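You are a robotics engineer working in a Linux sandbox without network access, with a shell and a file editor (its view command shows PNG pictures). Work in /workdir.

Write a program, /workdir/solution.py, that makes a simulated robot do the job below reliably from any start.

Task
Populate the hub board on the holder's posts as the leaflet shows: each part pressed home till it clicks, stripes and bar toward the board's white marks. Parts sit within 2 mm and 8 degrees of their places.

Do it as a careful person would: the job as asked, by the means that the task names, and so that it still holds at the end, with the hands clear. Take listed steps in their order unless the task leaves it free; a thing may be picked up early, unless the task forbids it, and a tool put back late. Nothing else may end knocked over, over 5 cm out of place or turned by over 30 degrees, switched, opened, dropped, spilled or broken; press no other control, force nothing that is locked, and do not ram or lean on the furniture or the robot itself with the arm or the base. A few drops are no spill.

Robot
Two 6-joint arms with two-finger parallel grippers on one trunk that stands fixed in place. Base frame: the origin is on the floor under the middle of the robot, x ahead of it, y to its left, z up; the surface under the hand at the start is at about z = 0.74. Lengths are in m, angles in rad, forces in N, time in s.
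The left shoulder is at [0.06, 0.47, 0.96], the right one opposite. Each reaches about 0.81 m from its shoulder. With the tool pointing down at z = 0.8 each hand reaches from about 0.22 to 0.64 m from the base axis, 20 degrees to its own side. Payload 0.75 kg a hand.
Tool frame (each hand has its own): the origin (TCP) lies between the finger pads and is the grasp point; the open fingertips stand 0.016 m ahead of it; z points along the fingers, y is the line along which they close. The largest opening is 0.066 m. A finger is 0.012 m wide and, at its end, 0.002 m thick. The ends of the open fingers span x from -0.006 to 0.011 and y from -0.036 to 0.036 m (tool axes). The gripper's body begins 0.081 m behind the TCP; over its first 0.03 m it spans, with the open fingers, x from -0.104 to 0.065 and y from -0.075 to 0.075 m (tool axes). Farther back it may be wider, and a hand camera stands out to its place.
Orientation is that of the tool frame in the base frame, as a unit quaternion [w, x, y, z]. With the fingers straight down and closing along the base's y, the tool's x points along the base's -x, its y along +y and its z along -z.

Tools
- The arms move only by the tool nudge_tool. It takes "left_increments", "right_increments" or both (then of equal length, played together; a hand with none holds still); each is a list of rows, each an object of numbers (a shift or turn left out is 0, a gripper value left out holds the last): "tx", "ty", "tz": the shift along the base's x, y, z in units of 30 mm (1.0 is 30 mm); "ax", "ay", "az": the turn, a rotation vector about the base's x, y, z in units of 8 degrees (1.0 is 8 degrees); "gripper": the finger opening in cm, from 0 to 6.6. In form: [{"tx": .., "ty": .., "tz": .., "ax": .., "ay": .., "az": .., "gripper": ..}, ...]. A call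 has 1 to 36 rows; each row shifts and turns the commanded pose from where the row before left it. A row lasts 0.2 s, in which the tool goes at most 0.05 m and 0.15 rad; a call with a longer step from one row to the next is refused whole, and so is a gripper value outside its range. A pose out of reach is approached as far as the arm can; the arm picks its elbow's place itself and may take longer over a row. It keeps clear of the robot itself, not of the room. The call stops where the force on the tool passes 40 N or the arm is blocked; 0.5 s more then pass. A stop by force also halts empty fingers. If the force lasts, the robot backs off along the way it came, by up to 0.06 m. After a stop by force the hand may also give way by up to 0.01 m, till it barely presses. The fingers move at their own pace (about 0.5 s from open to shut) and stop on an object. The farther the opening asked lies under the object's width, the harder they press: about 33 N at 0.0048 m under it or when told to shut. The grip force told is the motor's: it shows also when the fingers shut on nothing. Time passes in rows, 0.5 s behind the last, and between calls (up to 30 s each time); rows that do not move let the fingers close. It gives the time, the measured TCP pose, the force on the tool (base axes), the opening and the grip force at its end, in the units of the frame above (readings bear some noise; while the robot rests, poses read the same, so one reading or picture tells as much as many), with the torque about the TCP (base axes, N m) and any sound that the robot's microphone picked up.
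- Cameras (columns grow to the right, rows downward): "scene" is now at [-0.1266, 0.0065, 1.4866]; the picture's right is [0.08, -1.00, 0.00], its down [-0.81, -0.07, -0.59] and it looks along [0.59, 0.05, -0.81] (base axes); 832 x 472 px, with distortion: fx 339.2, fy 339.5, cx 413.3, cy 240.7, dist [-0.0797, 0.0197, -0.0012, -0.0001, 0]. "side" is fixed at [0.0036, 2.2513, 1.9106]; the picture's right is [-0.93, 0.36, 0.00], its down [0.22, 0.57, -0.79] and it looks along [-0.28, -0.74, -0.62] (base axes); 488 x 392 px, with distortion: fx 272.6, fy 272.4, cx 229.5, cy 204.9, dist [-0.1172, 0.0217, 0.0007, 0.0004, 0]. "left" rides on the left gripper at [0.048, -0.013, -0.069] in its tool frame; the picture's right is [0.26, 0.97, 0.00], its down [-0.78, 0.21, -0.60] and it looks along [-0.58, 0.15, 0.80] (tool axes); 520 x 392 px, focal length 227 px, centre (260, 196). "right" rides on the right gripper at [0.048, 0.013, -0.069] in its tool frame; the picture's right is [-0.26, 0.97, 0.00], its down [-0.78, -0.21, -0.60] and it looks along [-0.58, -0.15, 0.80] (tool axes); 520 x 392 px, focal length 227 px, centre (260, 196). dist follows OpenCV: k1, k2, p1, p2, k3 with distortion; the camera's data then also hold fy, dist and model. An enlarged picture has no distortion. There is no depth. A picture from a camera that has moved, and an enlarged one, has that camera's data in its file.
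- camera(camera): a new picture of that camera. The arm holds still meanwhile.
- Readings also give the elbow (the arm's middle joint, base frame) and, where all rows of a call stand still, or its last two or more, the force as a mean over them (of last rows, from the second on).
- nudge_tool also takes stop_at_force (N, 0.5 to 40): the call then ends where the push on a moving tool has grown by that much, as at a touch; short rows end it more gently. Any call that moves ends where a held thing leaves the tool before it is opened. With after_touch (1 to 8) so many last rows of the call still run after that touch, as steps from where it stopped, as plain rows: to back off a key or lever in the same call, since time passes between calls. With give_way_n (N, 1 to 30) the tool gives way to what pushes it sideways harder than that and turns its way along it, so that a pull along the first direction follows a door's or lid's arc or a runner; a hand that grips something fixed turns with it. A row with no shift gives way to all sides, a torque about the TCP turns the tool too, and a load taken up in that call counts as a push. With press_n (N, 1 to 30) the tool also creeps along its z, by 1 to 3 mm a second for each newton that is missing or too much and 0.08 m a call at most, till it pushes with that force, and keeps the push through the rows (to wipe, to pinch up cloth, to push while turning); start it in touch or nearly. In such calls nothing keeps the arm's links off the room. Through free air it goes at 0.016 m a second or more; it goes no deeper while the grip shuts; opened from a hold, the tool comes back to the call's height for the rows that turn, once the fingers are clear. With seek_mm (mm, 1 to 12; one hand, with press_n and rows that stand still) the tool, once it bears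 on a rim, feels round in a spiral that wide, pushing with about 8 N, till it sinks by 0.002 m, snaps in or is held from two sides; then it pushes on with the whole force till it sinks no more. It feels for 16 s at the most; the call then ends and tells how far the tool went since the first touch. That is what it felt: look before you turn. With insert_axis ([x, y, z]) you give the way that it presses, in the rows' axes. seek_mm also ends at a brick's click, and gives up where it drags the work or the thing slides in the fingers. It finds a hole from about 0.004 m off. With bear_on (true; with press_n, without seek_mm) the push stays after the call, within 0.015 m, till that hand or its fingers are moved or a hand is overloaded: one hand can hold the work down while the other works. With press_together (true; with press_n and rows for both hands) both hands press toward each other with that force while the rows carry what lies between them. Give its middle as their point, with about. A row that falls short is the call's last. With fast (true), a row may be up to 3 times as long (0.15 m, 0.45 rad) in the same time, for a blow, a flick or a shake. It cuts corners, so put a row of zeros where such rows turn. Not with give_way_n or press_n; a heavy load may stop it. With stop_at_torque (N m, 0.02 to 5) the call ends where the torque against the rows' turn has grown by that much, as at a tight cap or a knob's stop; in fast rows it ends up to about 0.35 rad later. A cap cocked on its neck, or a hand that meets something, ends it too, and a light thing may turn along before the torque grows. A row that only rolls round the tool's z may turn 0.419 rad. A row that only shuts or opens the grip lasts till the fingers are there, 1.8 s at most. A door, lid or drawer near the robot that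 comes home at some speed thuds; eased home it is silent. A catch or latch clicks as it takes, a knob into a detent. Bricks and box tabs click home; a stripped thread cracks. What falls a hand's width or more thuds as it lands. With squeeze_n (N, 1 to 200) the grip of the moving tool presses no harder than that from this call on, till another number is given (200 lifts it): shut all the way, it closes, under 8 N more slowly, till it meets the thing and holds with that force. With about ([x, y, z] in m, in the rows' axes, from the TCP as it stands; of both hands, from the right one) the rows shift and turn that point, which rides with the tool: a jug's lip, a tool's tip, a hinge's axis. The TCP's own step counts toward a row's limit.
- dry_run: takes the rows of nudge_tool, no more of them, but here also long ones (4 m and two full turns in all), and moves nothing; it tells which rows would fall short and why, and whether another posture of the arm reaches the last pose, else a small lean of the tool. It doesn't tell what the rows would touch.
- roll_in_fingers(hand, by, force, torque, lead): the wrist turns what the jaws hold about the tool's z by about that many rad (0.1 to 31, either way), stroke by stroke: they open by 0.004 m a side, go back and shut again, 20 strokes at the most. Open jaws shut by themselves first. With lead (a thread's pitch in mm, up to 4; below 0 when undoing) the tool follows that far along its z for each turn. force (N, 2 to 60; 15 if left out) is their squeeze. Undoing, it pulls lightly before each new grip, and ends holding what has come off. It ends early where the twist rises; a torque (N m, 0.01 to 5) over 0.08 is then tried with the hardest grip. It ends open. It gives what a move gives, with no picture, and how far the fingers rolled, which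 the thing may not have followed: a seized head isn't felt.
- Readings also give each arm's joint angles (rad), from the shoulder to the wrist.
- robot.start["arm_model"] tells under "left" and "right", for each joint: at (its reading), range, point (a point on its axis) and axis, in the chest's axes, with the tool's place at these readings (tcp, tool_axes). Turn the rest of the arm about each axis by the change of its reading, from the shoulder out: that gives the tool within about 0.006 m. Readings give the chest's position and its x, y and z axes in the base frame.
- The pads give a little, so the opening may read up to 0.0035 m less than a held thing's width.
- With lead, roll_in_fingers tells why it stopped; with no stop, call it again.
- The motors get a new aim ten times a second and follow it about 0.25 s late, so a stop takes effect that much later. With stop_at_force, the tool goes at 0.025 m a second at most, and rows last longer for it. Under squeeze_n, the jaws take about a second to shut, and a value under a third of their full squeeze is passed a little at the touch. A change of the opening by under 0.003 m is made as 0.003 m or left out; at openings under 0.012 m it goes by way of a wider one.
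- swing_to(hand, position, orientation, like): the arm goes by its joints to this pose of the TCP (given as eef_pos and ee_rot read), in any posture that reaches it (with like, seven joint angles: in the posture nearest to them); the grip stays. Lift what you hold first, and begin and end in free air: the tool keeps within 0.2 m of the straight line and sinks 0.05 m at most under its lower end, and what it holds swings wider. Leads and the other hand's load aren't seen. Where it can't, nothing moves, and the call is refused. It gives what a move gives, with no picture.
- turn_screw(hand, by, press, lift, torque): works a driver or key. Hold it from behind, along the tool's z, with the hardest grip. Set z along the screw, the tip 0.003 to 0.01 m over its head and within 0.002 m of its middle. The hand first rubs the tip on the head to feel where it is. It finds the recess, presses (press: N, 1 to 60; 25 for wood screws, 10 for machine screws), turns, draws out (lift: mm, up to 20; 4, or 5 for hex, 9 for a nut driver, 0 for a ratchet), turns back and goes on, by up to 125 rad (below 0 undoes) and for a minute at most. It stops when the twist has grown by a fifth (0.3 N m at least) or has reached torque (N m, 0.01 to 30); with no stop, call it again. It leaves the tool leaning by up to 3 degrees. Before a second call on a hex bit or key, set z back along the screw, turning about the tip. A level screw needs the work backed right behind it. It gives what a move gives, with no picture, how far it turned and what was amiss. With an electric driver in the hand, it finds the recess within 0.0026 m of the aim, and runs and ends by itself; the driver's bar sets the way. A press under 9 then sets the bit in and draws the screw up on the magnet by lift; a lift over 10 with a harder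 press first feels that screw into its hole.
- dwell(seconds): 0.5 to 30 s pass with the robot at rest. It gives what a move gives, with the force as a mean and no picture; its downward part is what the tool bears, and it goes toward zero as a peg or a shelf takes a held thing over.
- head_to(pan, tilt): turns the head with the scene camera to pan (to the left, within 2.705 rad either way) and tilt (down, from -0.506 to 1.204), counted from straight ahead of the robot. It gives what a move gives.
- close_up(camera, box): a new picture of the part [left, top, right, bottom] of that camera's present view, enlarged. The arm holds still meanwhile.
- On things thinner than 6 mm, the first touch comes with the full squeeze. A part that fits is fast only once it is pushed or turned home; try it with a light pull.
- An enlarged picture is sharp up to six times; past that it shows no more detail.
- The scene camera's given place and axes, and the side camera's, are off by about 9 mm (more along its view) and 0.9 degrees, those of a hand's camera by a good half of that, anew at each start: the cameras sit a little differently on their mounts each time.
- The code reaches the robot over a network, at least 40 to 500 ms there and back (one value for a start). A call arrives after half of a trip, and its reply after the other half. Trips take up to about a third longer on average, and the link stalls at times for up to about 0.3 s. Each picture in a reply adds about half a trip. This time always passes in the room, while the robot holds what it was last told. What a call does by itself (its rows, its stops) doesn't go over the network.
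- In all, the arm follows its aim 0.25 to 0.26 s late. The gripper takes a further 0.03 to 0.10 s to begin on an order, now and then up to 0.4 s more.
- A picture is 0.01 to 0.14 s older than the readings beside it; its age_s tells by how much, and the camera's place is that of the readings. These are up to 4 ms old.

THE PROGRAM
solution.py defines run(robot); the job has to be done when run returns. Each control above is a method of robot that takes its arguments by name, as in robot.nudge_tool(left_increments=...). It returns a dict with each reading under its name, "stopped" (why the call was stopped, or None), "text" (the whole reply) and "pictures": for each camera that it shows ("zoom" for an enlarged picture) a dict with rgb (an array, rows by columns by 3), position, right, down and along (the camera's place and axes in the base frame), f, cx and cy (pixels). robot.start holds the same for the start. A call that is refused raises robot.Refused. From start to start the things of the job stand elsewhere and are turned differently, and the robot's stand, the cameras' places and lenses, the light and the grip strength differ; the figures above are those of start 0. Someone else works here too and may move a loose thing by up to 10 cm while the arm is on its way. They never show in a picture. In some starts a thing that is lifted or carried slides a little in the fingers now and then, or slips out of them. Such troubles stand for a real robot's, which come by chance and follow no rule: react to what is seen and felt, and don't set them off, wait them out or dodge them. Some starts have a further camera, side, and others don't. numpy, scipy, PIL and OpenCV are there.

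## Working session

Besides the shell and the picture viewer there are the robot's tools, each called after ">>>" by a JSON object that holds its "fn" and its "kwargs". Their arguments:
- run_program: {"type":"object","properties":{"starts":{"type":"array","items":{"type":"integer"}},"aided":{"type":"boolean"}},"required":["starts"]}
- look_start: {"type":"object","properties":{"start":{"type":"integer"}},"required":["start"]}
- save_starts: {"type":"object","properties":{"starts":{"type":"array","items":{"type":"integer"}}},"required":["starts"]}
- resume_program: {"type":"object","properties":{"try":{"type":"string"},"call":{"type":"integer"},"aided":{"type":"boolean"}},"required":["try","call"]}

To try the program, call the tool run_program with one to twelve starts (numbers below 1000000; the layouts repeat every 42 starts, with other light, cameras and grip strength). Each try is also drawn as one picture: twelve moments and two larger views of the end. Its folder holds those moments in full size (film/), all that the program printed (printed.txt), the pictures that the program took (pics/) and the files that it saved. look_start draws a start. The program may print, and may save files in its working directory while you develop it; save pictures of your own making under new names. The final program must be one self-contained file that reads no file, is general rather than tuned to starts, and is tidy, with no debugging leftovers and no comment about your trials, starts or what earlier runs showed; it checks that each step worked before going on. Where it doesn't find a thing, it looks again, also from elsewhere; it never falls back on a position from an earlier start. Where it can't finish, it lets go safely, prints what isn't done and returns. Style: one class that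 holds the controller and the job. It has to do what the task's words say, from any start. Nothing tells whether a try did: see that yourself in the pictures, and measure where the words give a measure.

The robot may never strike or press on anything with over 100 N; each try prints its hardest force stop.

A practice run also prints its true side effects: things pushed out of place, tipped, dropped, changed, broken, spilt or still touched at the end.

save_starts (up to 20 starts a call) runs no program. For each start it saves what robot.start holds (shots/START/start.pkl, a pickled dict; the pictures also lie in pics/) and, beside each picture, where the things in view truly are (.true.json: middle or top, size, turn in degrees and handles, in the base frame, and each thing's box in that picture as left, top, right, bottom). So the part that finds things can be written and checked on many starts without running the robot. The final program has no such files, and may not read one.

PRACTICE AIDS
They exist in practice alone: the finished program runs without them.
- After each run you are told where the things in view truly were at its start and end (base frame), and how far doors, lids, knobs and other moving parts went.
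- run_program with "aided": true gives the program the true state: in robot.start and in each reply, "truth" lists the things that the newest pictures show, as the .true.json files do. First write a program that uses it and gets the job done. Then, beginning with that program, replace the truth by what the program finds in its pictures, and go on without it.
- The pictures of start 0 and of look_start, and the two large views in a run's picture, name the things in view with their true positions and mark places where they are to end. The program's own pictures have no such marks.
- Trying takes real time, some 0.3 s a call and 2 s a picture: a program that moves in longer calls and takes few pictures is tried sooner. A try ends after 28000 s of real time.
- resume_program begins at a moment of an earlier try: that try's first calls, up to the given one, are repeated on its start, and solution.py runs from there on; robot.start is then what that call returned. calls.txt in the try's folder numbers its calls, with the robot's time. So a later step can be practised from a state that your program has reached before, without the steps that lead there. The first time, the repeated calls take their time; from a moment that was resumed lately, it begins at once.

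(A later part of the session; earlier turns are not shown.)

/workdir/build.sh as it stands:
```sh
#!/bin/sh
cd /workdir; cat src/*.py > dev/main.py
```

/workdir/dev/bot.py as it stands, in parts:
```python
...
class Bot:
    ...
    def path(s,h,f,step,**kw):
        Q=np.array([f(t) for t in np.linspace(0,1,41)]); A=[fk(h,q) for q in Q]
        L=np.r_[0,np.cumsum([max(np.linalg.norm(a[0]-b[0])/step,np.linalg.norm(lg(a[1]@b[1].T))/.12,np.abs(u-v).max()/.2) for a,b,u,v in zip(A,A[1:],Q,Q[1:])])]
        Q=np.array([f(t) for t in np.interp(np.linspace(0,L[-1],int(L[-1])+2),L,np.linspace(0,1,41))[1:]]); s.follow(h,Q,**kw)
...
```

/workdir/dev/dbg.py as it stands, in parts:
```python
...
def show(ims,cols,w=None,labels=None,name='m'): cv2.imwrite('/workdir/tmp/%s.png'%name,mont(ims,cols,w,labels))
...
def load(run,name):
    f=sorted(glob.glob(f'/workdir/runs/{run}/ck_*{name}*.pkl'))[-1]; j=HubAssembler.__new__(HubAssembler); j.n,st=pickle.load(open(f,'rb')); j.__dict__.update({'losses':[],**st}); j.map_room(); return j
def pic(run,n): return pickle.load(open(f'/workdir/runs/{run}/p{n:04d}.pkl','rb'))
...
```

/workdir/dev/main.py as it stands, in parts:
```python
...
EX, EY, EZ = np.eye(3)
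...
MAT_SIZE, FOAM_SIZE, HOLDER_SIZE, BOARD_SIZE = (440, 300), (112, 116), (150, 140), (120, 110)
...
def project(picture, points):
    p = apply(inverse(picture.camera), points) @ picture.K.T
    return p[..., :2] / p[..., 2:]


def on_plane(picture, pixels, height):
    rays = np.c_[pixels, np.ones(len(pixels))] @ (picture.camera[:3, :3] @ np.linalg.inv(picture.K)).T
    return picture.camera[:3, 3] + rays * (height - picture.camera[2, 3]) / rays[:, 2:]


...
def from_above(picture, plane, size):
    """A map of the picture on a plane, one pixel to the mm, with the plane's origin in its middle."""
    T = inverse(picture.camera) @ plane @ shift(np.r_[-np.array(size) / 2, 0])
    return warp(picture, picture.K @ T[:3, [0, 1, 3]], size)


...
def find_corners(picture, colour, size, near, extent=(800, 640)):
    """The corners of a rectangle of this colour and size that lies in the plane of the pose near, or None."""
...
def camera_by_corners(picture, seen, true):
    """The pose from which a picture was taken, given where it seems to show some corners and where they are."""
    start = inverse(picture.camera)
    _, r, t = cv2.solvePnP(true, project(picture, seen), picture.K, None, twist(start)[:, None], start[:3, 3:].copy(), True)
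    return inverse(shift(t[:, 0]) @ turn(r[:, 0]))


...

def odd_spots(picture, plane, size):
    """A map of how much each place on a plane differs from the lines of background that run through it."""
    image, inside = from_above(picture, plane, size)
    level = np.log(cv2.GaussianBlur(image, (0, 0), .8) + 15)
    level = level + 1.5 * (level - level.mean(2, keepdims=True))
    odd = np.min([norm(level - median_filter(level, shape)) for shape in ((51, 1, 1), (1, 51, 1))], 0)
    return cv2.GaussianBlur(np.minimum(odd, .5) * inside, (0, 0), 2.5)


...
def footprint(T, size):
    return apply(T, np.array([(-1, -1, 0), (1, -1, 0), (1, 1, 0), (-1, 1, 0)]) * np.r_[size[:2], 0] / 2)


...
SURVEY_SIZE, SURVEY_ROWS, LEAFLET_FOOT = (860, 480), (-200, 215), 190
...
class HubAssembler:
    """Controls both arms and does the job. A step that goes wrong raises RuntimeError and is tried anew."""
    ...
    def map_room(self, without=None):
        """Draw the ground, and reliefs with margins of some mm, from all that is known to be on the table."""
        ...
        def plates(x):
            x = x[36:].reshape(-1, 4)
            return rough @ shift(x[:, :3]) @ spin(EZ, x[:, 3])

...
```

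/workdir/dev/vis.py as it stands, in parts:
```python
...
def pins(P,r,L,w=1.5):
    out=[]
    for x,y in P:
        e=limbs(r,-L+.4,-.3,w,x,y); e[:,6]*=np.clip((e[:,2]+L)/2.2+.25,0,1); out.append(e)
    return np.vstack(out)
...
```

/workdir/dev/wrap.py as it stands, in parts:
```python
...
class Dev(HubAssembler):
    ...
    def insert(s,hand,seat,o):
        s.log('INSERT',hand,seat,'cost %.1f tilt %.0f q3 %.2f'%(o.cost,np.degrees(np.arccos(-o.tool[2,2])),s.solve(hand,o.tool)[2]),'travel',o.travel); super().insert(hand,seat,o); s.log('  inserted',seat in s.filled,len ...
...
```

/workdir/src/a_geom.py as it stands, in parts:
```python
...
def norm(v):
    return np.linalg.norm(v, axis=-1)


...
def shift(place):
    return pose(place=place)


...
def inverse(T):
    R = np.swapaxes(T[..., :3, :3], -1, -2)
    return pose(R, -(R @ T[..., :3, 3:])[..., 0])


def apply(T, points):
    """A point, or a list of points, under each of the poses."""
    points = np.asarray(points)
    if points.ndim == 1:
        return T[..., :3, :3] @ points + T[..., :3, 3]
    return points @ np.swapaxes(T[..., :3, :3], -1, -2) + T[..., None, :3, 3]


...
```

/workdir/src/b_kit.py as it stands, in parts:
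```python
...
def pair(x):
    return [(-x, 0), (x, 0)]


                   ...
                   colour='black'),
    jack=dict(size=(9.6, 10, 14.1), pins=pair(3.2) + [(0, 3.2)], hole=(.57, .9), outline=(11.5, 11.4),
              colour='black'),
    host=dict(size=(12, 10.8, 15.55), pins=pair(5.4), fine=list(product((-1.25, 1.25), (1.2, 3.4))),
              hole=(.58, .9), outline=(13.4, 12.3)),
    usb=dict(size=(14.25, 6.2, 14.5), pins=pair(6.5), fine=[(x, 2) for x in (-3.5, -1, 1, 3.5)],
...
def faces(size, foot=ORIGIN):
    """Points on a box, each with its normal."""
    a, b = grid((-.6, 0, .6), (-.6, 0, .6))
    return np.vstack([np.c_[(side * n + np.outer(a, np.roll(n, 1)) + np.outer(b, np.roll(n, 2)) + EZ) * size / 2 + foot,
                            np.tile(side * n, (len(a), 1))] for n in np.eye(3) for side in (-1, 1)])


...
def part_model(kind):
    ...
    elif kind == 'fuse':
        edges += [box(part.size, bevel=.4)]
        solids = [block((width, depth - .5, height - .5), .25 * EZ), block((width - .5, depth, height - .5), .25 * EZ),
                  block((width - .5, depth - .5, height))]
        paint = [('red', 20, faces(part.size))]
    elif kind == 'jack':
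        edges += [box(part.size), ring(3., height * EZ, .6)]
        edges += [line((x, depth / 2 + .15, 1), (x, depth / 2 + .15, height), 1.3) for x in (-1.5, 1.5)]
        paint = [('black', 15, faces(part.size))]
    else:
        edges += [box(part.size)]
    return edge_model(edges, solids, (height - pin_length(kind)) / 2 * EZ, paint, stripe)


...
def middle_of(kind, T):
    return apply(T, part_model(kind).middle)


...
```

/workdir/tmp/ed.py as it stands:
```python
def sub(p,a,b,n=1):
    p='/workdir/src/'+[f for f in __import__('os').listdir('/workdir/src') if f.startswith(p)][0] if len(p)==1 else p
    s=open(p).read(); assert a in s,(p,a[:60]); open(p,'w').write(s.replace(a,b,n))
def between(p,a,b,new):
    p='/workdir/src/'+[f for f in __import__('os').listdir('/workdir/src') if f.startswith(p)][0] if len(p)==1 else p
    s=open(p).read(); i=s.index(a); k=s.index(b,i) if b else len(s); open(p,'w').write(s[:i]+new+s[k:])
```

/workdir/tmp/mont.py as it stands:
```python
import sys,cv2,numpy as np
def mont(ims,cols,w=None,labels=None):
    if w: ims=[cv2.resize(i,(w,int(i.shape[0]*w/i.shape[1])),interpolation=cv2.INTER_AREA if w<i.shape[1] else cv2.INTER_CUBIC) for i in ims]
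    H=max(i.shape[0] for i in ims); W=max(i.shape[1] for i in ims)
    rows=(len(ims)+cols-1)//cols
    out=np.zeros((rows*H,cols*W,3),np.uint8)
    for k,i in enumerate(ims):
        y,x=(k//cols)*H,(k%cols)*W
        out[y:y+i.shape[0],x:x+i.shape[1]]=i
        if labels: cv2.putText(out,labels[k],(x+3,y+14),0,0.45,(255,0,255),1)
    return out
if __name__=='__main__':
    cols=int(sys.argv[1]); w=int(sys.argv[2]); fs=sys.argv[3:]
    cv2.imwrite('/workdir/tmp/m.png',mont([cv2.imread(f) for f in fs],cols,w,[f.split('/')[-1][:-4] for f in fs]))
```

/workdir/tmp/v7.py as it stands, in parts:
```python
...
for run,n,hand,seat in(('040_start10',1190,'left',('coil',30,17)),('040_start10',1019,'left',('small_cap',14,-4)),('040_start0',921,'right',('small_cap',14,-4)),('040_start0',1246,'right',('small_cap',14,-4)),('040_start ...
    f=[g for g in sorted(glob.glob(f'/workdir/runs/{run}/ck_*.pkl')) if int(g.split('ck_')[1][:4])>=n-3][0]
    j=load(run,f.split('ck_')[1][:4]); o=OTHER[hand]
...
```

```bash
cd /workdir && cat > tmp/z2.py <<'E'
import sys; sys.path.insert(0,'/workdir/dev')
from dbg import *
ims=[]
for r,a,b in (('042_start63',174,291),('042_start66',1096,1150),('042_start70',697,703),('042_start51',69,164)):
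    A,B=pic(r,a),pic(r,b)
    la,lb=(np.log(cv2.GaussianBlur(p.rgb.astype(np.float32),(0,0),1.5)+15) for p in (A,B))
    d=lb-la; print(r,np.median(d,(0,1)),np.percentile(norm(d-np.median(d,(0,1))),(50,90,99,99.9)))
    d=norm(d-np.median(d,(0,1)))
    ims+=[B.rgb[...,::-1].copy(),cv2.cvtColor(np.clip(d*700,0,255).astype(np.uint8),cv2.COLOR_GRAY2BGR)]
show(ims,2,760)
E
python3 tmp/z2.py
```

```text
042_start63 [0. 0. 0.] [0.01 0.04 0.82 1.92]
042_start66 [-0. -0. -0.] [0.   0.01 0.03 0.07]
042_start70 [-0. -0. -0.] [0.   0.01 0.09 0.28]
042_start51 [-0.  0.  0.] [0.01 0.03 1.52 2.08]
```

View /workdir/tmp/m.png

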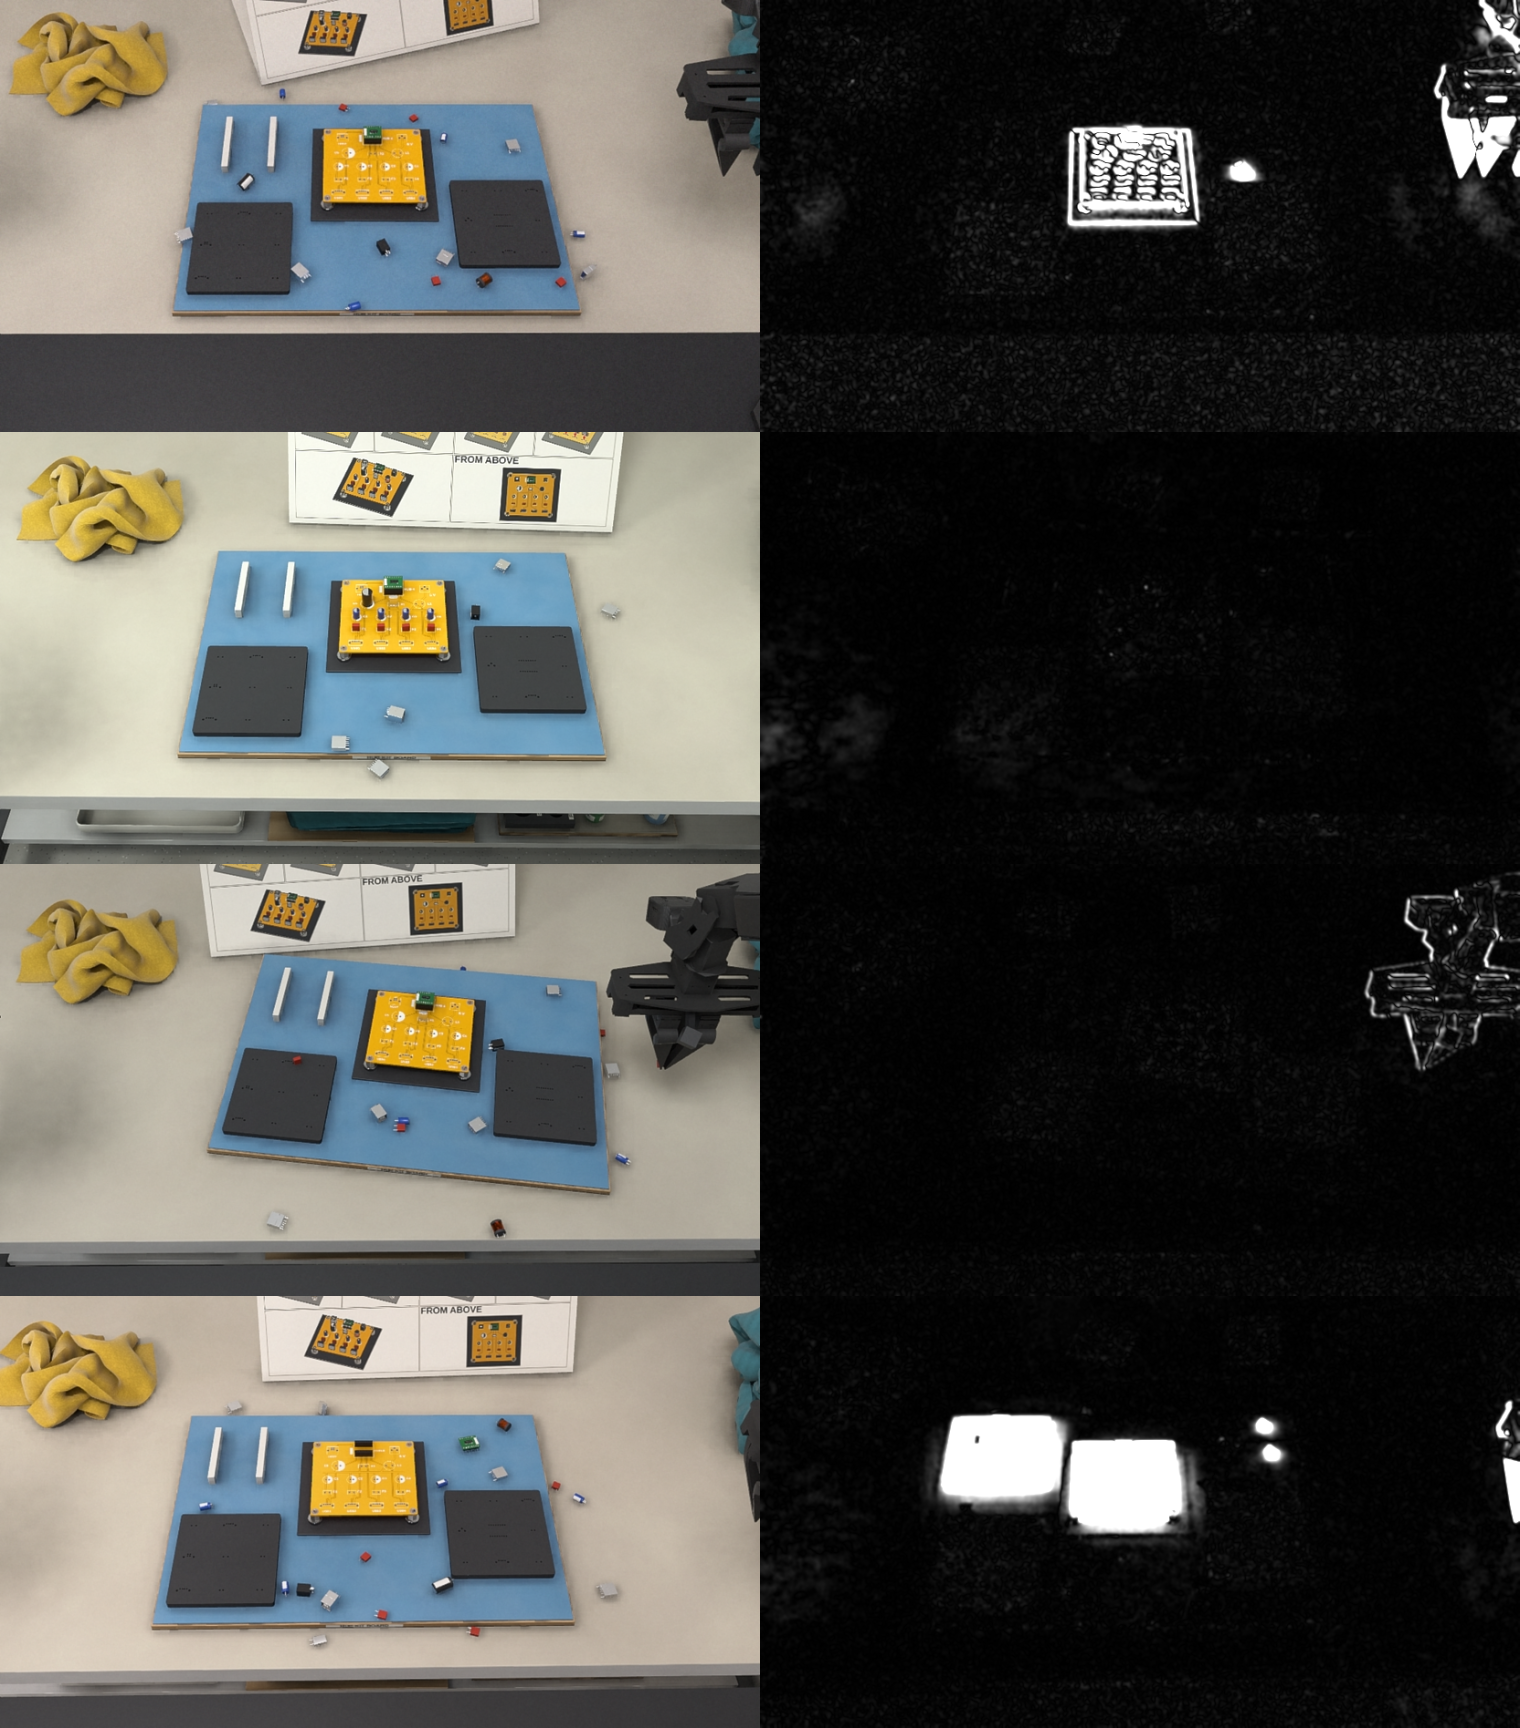

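```bash
cd /workdir && grep -h "settle" runs/042_*/log.txt | awk 'NF>12' | cut -c1-230 | head -24; grep -h "settle . 0.9" runs/042_*/log.txt | awk '{n=NF-5; c[n]++} END{for(k=1;k<=11;k++) printf "%d:%d ",k,c[k]; print ""}'; cat tmp/x1.py
```

```text
423 t1060   settle r 0.9 -1.0,0.5,0.6 4.6,-1.1,2.4 -1.5,-1.1,-0.3 -4.8,1.5,-2.4 -0.8,0.5,-0.8 -2.0,1.5,0.2 -1.5,-0.6,-0.1 -1.1,-0.1,0.2
789 t1876   settle l 0.9 -2.0,0.6,-1.0 1.1,-1.5,0.5 -1.8,1.5,-1.1 1.4,0.0,0.1 0.6,-1.2,1.6 0.3,-1.2,1.5 -1.0,0.6,-1.0 1.3,-0.2,1.3 0.2,0.8,-1.3 -0.6,0.4,-0.9
1221 t2913   settle l 0.9 -1.8,2.8,-2.2 1.6,-1.4,1.3 -0.9,-1.2,0.8 -2.2,0.2,-2.0 1.4,-1.4,1.1 -2.4,0.4,-0.7 1.9,-1.5,1.5 0.3,0.3,0.3
179 t504   settle l 0.9 -0.2,-0.6,1.8 1.5,-0.9,3.1 0.2,1.2,-1.5 -0.6,1.3,-1.4 -0.3,-0.7,-1.4 0.2,0.6,-1.6 -0.8,-0.9,-0.9 -1.2,0.4,-1.3 0.3,-0.8,0.9
1028 t2522   settle l 0.9 1.4,0.2,0.9 -0.4,0.0,-1.0 -1.2,0.1,-0.4 -0.2,1.1,-1.3 -0.1,0.9,-1.1 -0.5,1.8,-1.0 2.0,-1.8,1.8 -0.7,1.6,-0.9 1.2,-0.2,-0.4
2199 t4490   settle r 0.9 -0.4,-0.7,-0.4 -0.3,-1.4,-0.9 0.3,1.2,0.1 0.2,-1.2,-1.2 -0.7,0.1,-1.1 1.4,0.7,-0.2 -0.2,-0.2,-1.2 1.3,1.3,0.0 0.5,0.5,-0.5
635 t1774   settle r 0.9 3.2,-0.4,4.8 -0.8,0.1,1.3 -0.0,0.7,1.4 0.0,-0.3,1.4 -0.5,0.6,1.5 -0.1,0.5,1.5 0.0,1.0,1.4 -0.6,-0.6,1.3 -0.3,-0.9,1.3 1.6,1.3,1.3 1.0,0.8,1.3
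3136 t6917   settle r 0.9 0.3,0.4,1.3 0.3,-0.5,1.5 0.2,0.3,1.8 0.3,0.7,2.2 -0.1,-0.7,3.0 0.7,0.3,2.3 -0.2,0.1,1.4 0.3,-0.4,3.8 0.0,-0.0,2.3 0.2,-0.8,2.4 0.2,0.2,2.4
3282 t7291   settle r 0.9 -0.1,-1.1,1.0 0.4,0.2,0.9 -0.7,-0.9,0.8 0.1,-0.5,0.9 0.1,-0.7,0.9 1.0,1.0,1.0 0.4,-0.7,0.9 0.4,-1.3,0.9 1.1,0.3,0.8
2046 t5660   settle l 0.9 1.7,-0.7,3.1 -1.2,-0.0,2.0 1.3,0.2,1.9 -0.6,0.2,1.8 0.2,-1.0,2.1 -0.7,-0.0,2.0 0.5,-0.6,1.8 1.5,-1.2,1.7 0.6,-0.0,1.8 1.4,0.0,1.8 -0.1,0.2,1.8
2290 t6541   settle r 0.9 0.9,-0.1,0.7 1.9,0.8,0.8 -1.0,0.1,0.8 -0.3,-1.0,1.0 0.5,1.0,0.9 0.4,0.7,0.9 -1.1,-2.1,0.9 1.6,0.7,0.7 -0.9,0.2,0.9
318 t862   settle r 0.9 -0.7,0.3,-1.3 1.8,0.3,1.0 1.4,1.0,2.2 -0.4,-1.4,-1.2 1.5,1.6,1.2 -0.5,-1.6,-1.3 -0.1,1.0,1.4 1.7,0.5,0.5 0.9,-0.1,-1.3 -0.7,-2.0,-0.9 -1.2,-0.1,-1.3
871 t2218   settle r 0.9 0.6,-0.7,-0.1 0.6,0.0,0.7 0.4,0.4,0.7 -0.6,0.2,0.9 -0.4,0.2,1.2 -1.0,-1.6,-1.6 0.6,1.4,0.2 -1.3,-1.3,-1.3 1.9,1.7,0.0 -1.1,-1.6,-1.2 -0.1,1.5,3.0
1:115 2:68 3:62 4:36 5:27 6:9 7:10 8:2 9:5 10:1 11:5 
import sys; sys.path.insert(0,'/workdir/dev')
from dbg import *
run=sys.argv[1]
for m in moves(run):
    if int(sys.argv[2])<=m['n']<=int(sys.argv[3]): print(m['n'],round(m['t'],1),m['h'],apply(m['tool'],TIP).round(1),m['tool'][:3,2].round(2),m['tool'][:3,1].round(2),'F',m['F'].round(0),'gap %.1f'%m['gap'],m['q'].round(2))
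```

```bash
cd /workdir && cp -r src tmp/src_042 && cat > tmp/e1.py <<'E'
import sys; sys.path.insert(0,'/workdir/tmp')
from ed import *
# models
sub('b',"jack=dict(size=(9.6, 10, 14.1), pins=pair(3.2) + [(0, 3.2)], hole=(.57, .9)","jack=dict(size=(10.05, 10, 14.1), pins=pair(3.2) + [(0, 3.2)], hole=(.68, .9)")
sub('b',"host=dict(size=(12, 10.8, 15.55)","host=dict(size=(12, 10.9, 15.55)")
sub('b',"hole=(.58, .9), outline=(13.4","hole=(.64, .9), outline=(13.4")
sub('b',"""        paint = [('black', 15, faces(part.size))]
""","""        pins = np.array([(x, y, -z, 0, 0, -1) for x, y in part.pins for z in (.5, 1.2, 1.9)])
        paint = [('black', 15, faces(part.size)), ('white', 25, pins), ('dim', 8, pins[-3:] * [1, -1, 1, 1, 1, 1])]
""")
# vision
between('c','def odd_spots',None,'''def shades(picture, plane, size):
    """A map of a picture on a plane, in logarithms and with its colours stressed; and where it has content."""
    image, inside = from_above(picture, plane, size)
    level = np.log(cv2.GaussianBlur(image, (0, 0), .8) + 15)
    return level + 1.5 * (level - level.mean(2, keepdims=True)), inside


def odd_spots(picture, plane, size):
    """A map of how much each place on a plane differs from the lines of background that run through it."""
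    level, inside = shades(picture, plane, size)
    odd = np.min([norm(level - median_filter(level, shape)) for shape in ((51, 1, 1), (1, 51, 1))], 0)
    return cv2.GaussianBlur(np.minimum(odd, .5) * inside, (0, 0), 2.5)


def changed_spots(before, after, plane, size):
    """A map of how much each place on a plane differs between two pictures from the same camera."""
    change = cv2.GaussianBlur(shades(after, plane, size)[0] - shades(before, plane, size)[0], (0, 0), 1.2)
    return cv2.GaussianBlur(np.minimum(norm(change), .5), (0, 0), 2.5)
''')
E
python3 tmp/e1.py && ./build.sh && cat > tmp/z3.py <<'E'
import sys; sys.path.insert(0,'/workdir/dev')
from dbg import *
def ck(run,n):
    fs=sorted(glob.glob(f'/workdir/runs/{run}/ck_*.pkl')); f=[f for f in fs if int(f.split('ck_')[1][:4])<=n][-1]
    j=HubAssembler.__new__(HubAssembler); j.n,st=pickle.load(open(f,'rb')); j.__dict__.update(st); j.map_room(); return j
ims=[]
for r,a,b,c in (('042_start63',174,291,240),('042_start63',291,480,470),('042_start66',1096,1150,1150),('042_start51',69,164,150),('042_start49',72,230,150),('042_start73',75,182,150),('042_start70',69,506,150)):
    A,B=pic(r,a),pic(r,b); j=ck(r,c); plane=j.plates['mat']@shift(4*EZ)
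    cs=[find_corners(p,'mat',MAT_SIZE,j.plates['mat']) for p in (A,B)]
    cam=camera_by_corners(A,cs[0],footprint(j.plates['mat'],MAT_SIZE)); A.camera=B.camera=cam
    print(r,'corner dev',[norm(find_corners(p,'mat',MAT_SIZE,j.plates['mat'])-footprint(j.plates['mat'],MAT_SIZE)).round(1) for p in (A,B)])
    ch=changed_spots(A,B,plane,SURVEY_SIZE); odd=odd_spots(B,plane,SURVEY_SIZE); oddA=odd_spots(A,plane,SURVEY_SIZE)
    out=[]
    for p in j.loose:
        u,v=(apply(inverse(plane),on_plane(B,project(B,middle_of(p.kind,p.pose))[None],plane[2,3]))[0,:2]+np.array(SURVEY_SIZE)/2).astype(int)
        out.append('%s %.2f(%.2f)'%(p.kind[:5],ch[v,u],oddA[v,u]))
    print('  ',' '.join(out))
    m=np.minimum(ch,odd); rr,cc=np.nonzero((m==cv2.dilate(m,np.ones((15,15))))&(m>.04)); print('   arrivals',len(rr),[(int(x-430),int(y-240),round(float(m[y,x]),2)) for y,x in zip(rr,cc) if not(abs(x-430)<75 and -45<y-240<115)][:14])
E
python3 tmp/z3.py
```

```text
042_start63 corner dev [array([0.7, 0.7, 0.8, 0.8]), array([0.7, 1. , 1.1, 0.8])]
   jack 0.03(0.50) host 0.02(0.49) small 0.02(0.43) fuse 0.03(0.37) fuse 0.03(0.48) small 0.02(0.44) chip 0.50(0.36) usb 0.03(0.49) small 0.02(0.39) usb 0.01(0.20) fuse 0.03(0.44) coil 0.04(0.48) usb 0.01(0.50) fuse 0.03(0.44)
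   arrivals 155 [(93, -240, 0.04), (183, -240, 0.04), (201, -240, 0.04), (341, -240, 0.04), (95, -219, 0.04), (170, -214, 0.04), (266, -213, 0.04), (313, -213, 0.04), (323, -212, 0.04), (217, -210, 0.04), (360, -196, 0.04), (189, -194, 0.05), (214, -191, 0.04), (279, -190, 0.04)]
042_start63 corner dev [array([0.8, 1.2, 0.5, 0.7]), array([0.6, 1. , 0.4, 0.4])]
   jack 0.16(0.50) host 0.01(0.49) small 0.03(0.44) fuse 0.03(0.38) fuse 0.03(0.49) small 0.03(0.44) usb 0.02(0.49) small 0.03(0.39) usb 0.01(0.17) fuse 0.02(0.45) coil 0.04(0.49) usb 0.01(0.50) fuse 0.02(0.45) small 0.03(0.42) usb 0.01(0.15) large 0.02(0.50)
   arrivals 138 [(94, -240, 0.04), (104, -240, 0.05), (137, -240, 0.05), (66, -227, 0.04), (363, -226, 0.05), (262, -211, 0.04), (345, -207, 0.04), (176, -201, 0.04), (190, -160, 0.04), (-182, -131, 0.04), (-193, -130, 0.05), (-125, -130, 0.04), (-103, -130, 0.04), (200, -123, 0.06)]
042_start66 corner dev [array([0.7, 1.1, 0.5, 0.7]), array([0.7, 1.1, 0.5, 0.7])]
   usb 0.00(0.41) usb 0.01(0.19) usb 0.01(0.16) usb 0.02(0.43) jack 0.03(0.48) host 0.01(0.46)
   arrivals 17 [(35, -240, 0.04), (61, -240, 0.04), (159, -222, 0.05), (139, 114, 0.04), (-364, 154, 0.04)]
042_start51 corner dev [array([0.7, 0.8, 0.5, 1.5]), array([0.7, 0.7, 0.5, 0.5])]
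   fuse 0.03(0.49) host 0.01(0.50) jack 0.02(0.50) small 0.01(0.47) cryst 0.01(0.16) fuse 0.02(0.45) large 0.01(0.50) fuse 0.01(0.36) usb 0.01(0.16) small 0.01(0.39) fuse 0.01(0.42) usb 0.01(0.47) chip 0.01(0.49) small 0.02(0.45) usb 0.05(0.13) small 0.04(0.43)
   arrivals 76 [(77, -20, 0.06), (-99, -11, 0.05), (-111, -10, 0.05), (-161, -2, 0.04), (-185, 7, 0.2), (85, 30, 0.14), (-181, 38, 0.29), (-125, 38, 0.32), (-105, 54, 0.05), (-191, 58, 0.06), (171, 64, 0.05), (75, 66, 0.05), (-132, 67, 0.04), (-149, 71, 0.04)]
042_start49 corner dev [array([0.7, 0.7, 0.5, 1.3]), array([2. , 0.1, 0.6, 2.2])]
   small 0.13(0.46) small 0.42(0.43) fuse 0.20(0.47) small 0.15(0.46) fuse 0.31(0.48) host 0.01(0.21) usb 0.40(0.29) fuse 0.04(0.42) usb 0.09(0.49) jack 0.22(0.44) large 0.09(0.50) usb 0.04(0.49) coil 0.12(0.49) chip 0.16(0.42) small 0.01(0.45) fuse 0.04(0.49) usb 0.01(0.11) cryst 0.28(0.23)
   arrivals 173 [(347, -227, 0.05), (337, -223, 0.05), (-171, -182, 0.26), (-153, -162, 0.21), (-120, -161, 0.09), (-36, -157, 0.17), (28, -157, 0.15), (37, -157, 0.15), (220, -152, 0.06), (13, -149, 0.29), (-108, -147, 0.04), (10, -140, 0.32), (-208, -135, 0.16), (-159, -132, 0.04)]
042_start73 corner dev [array([0.7, 0.7, 0.5, 1.3]), array([0.7, 0.7, 0.8, 0.8])]
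   small 0.21(0.46) jack 0.03(0.50) fuse 0.02(0.49) usb 0.01(0.22) coil 0.25(0.49) usb 0.01(0.23) fuse 0.02(0.46) chip 0.13(0.44) host 0.02(0.42) small 0.02(0.44) fuse 0.04(0.47) cryst 0.07(0.34) large 0.30(0.43) usb 0.01(0.49) small 0.22(0.42) small 0.34(0.43) fuse 0.02(0.41)
   arrivals 131 [(-26, -240, 0.05), (11, -240, 0.04), (29, -240, 0.05), (40, -240, 0.06), (198, -240, 0.05), (315, -240, 0.05), (75, -238, 0.06), (100, -236, 0.07), (223, -234, 0.05), (52, -232, 0.05), (164, -232, 0.06), (15, -230, 0.05), (179, -229, 0.04), (43, -227, 0.05)]
042_start70 corner dev [array([0.7, 0.5, 0.2, 1.3]), array([66.7, 25.7, 68.5, 95.4])]
   small 0.43(0.43) fuse 0.49(0.48) host 0.50(0.49) fuse 0.50(0.48) small 0.50(0.43) usb 0.50(0.10) cryst 0.30(0.27) fuse 0.50(0.49) usb 0.50(0.50) coil 0.03(0.49) small 0.49(0.37) usb 0.50(0.19) fuse 0.50(0.46) chip 0.50(0.48) usb 0.50(0.49) small 0.50(0.42) jack 0.50(0.48) large 0.50(0.49)
   arrivals 169 [(-110, -189, 0.26), (123, -188, 0.06), (123, -178, 0.05), (236, -152, 0.3), (209, -147, 0.2), (192, -145, 0.23), (180, -144, 0.24), (163, -141, 0.22), (151, -140, 0.22), (120, -136, 0.26), (73, -130, 0.3), (46, -127, 0.27), (32, -125, 0.24), (9, -122, 0.22)]
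```

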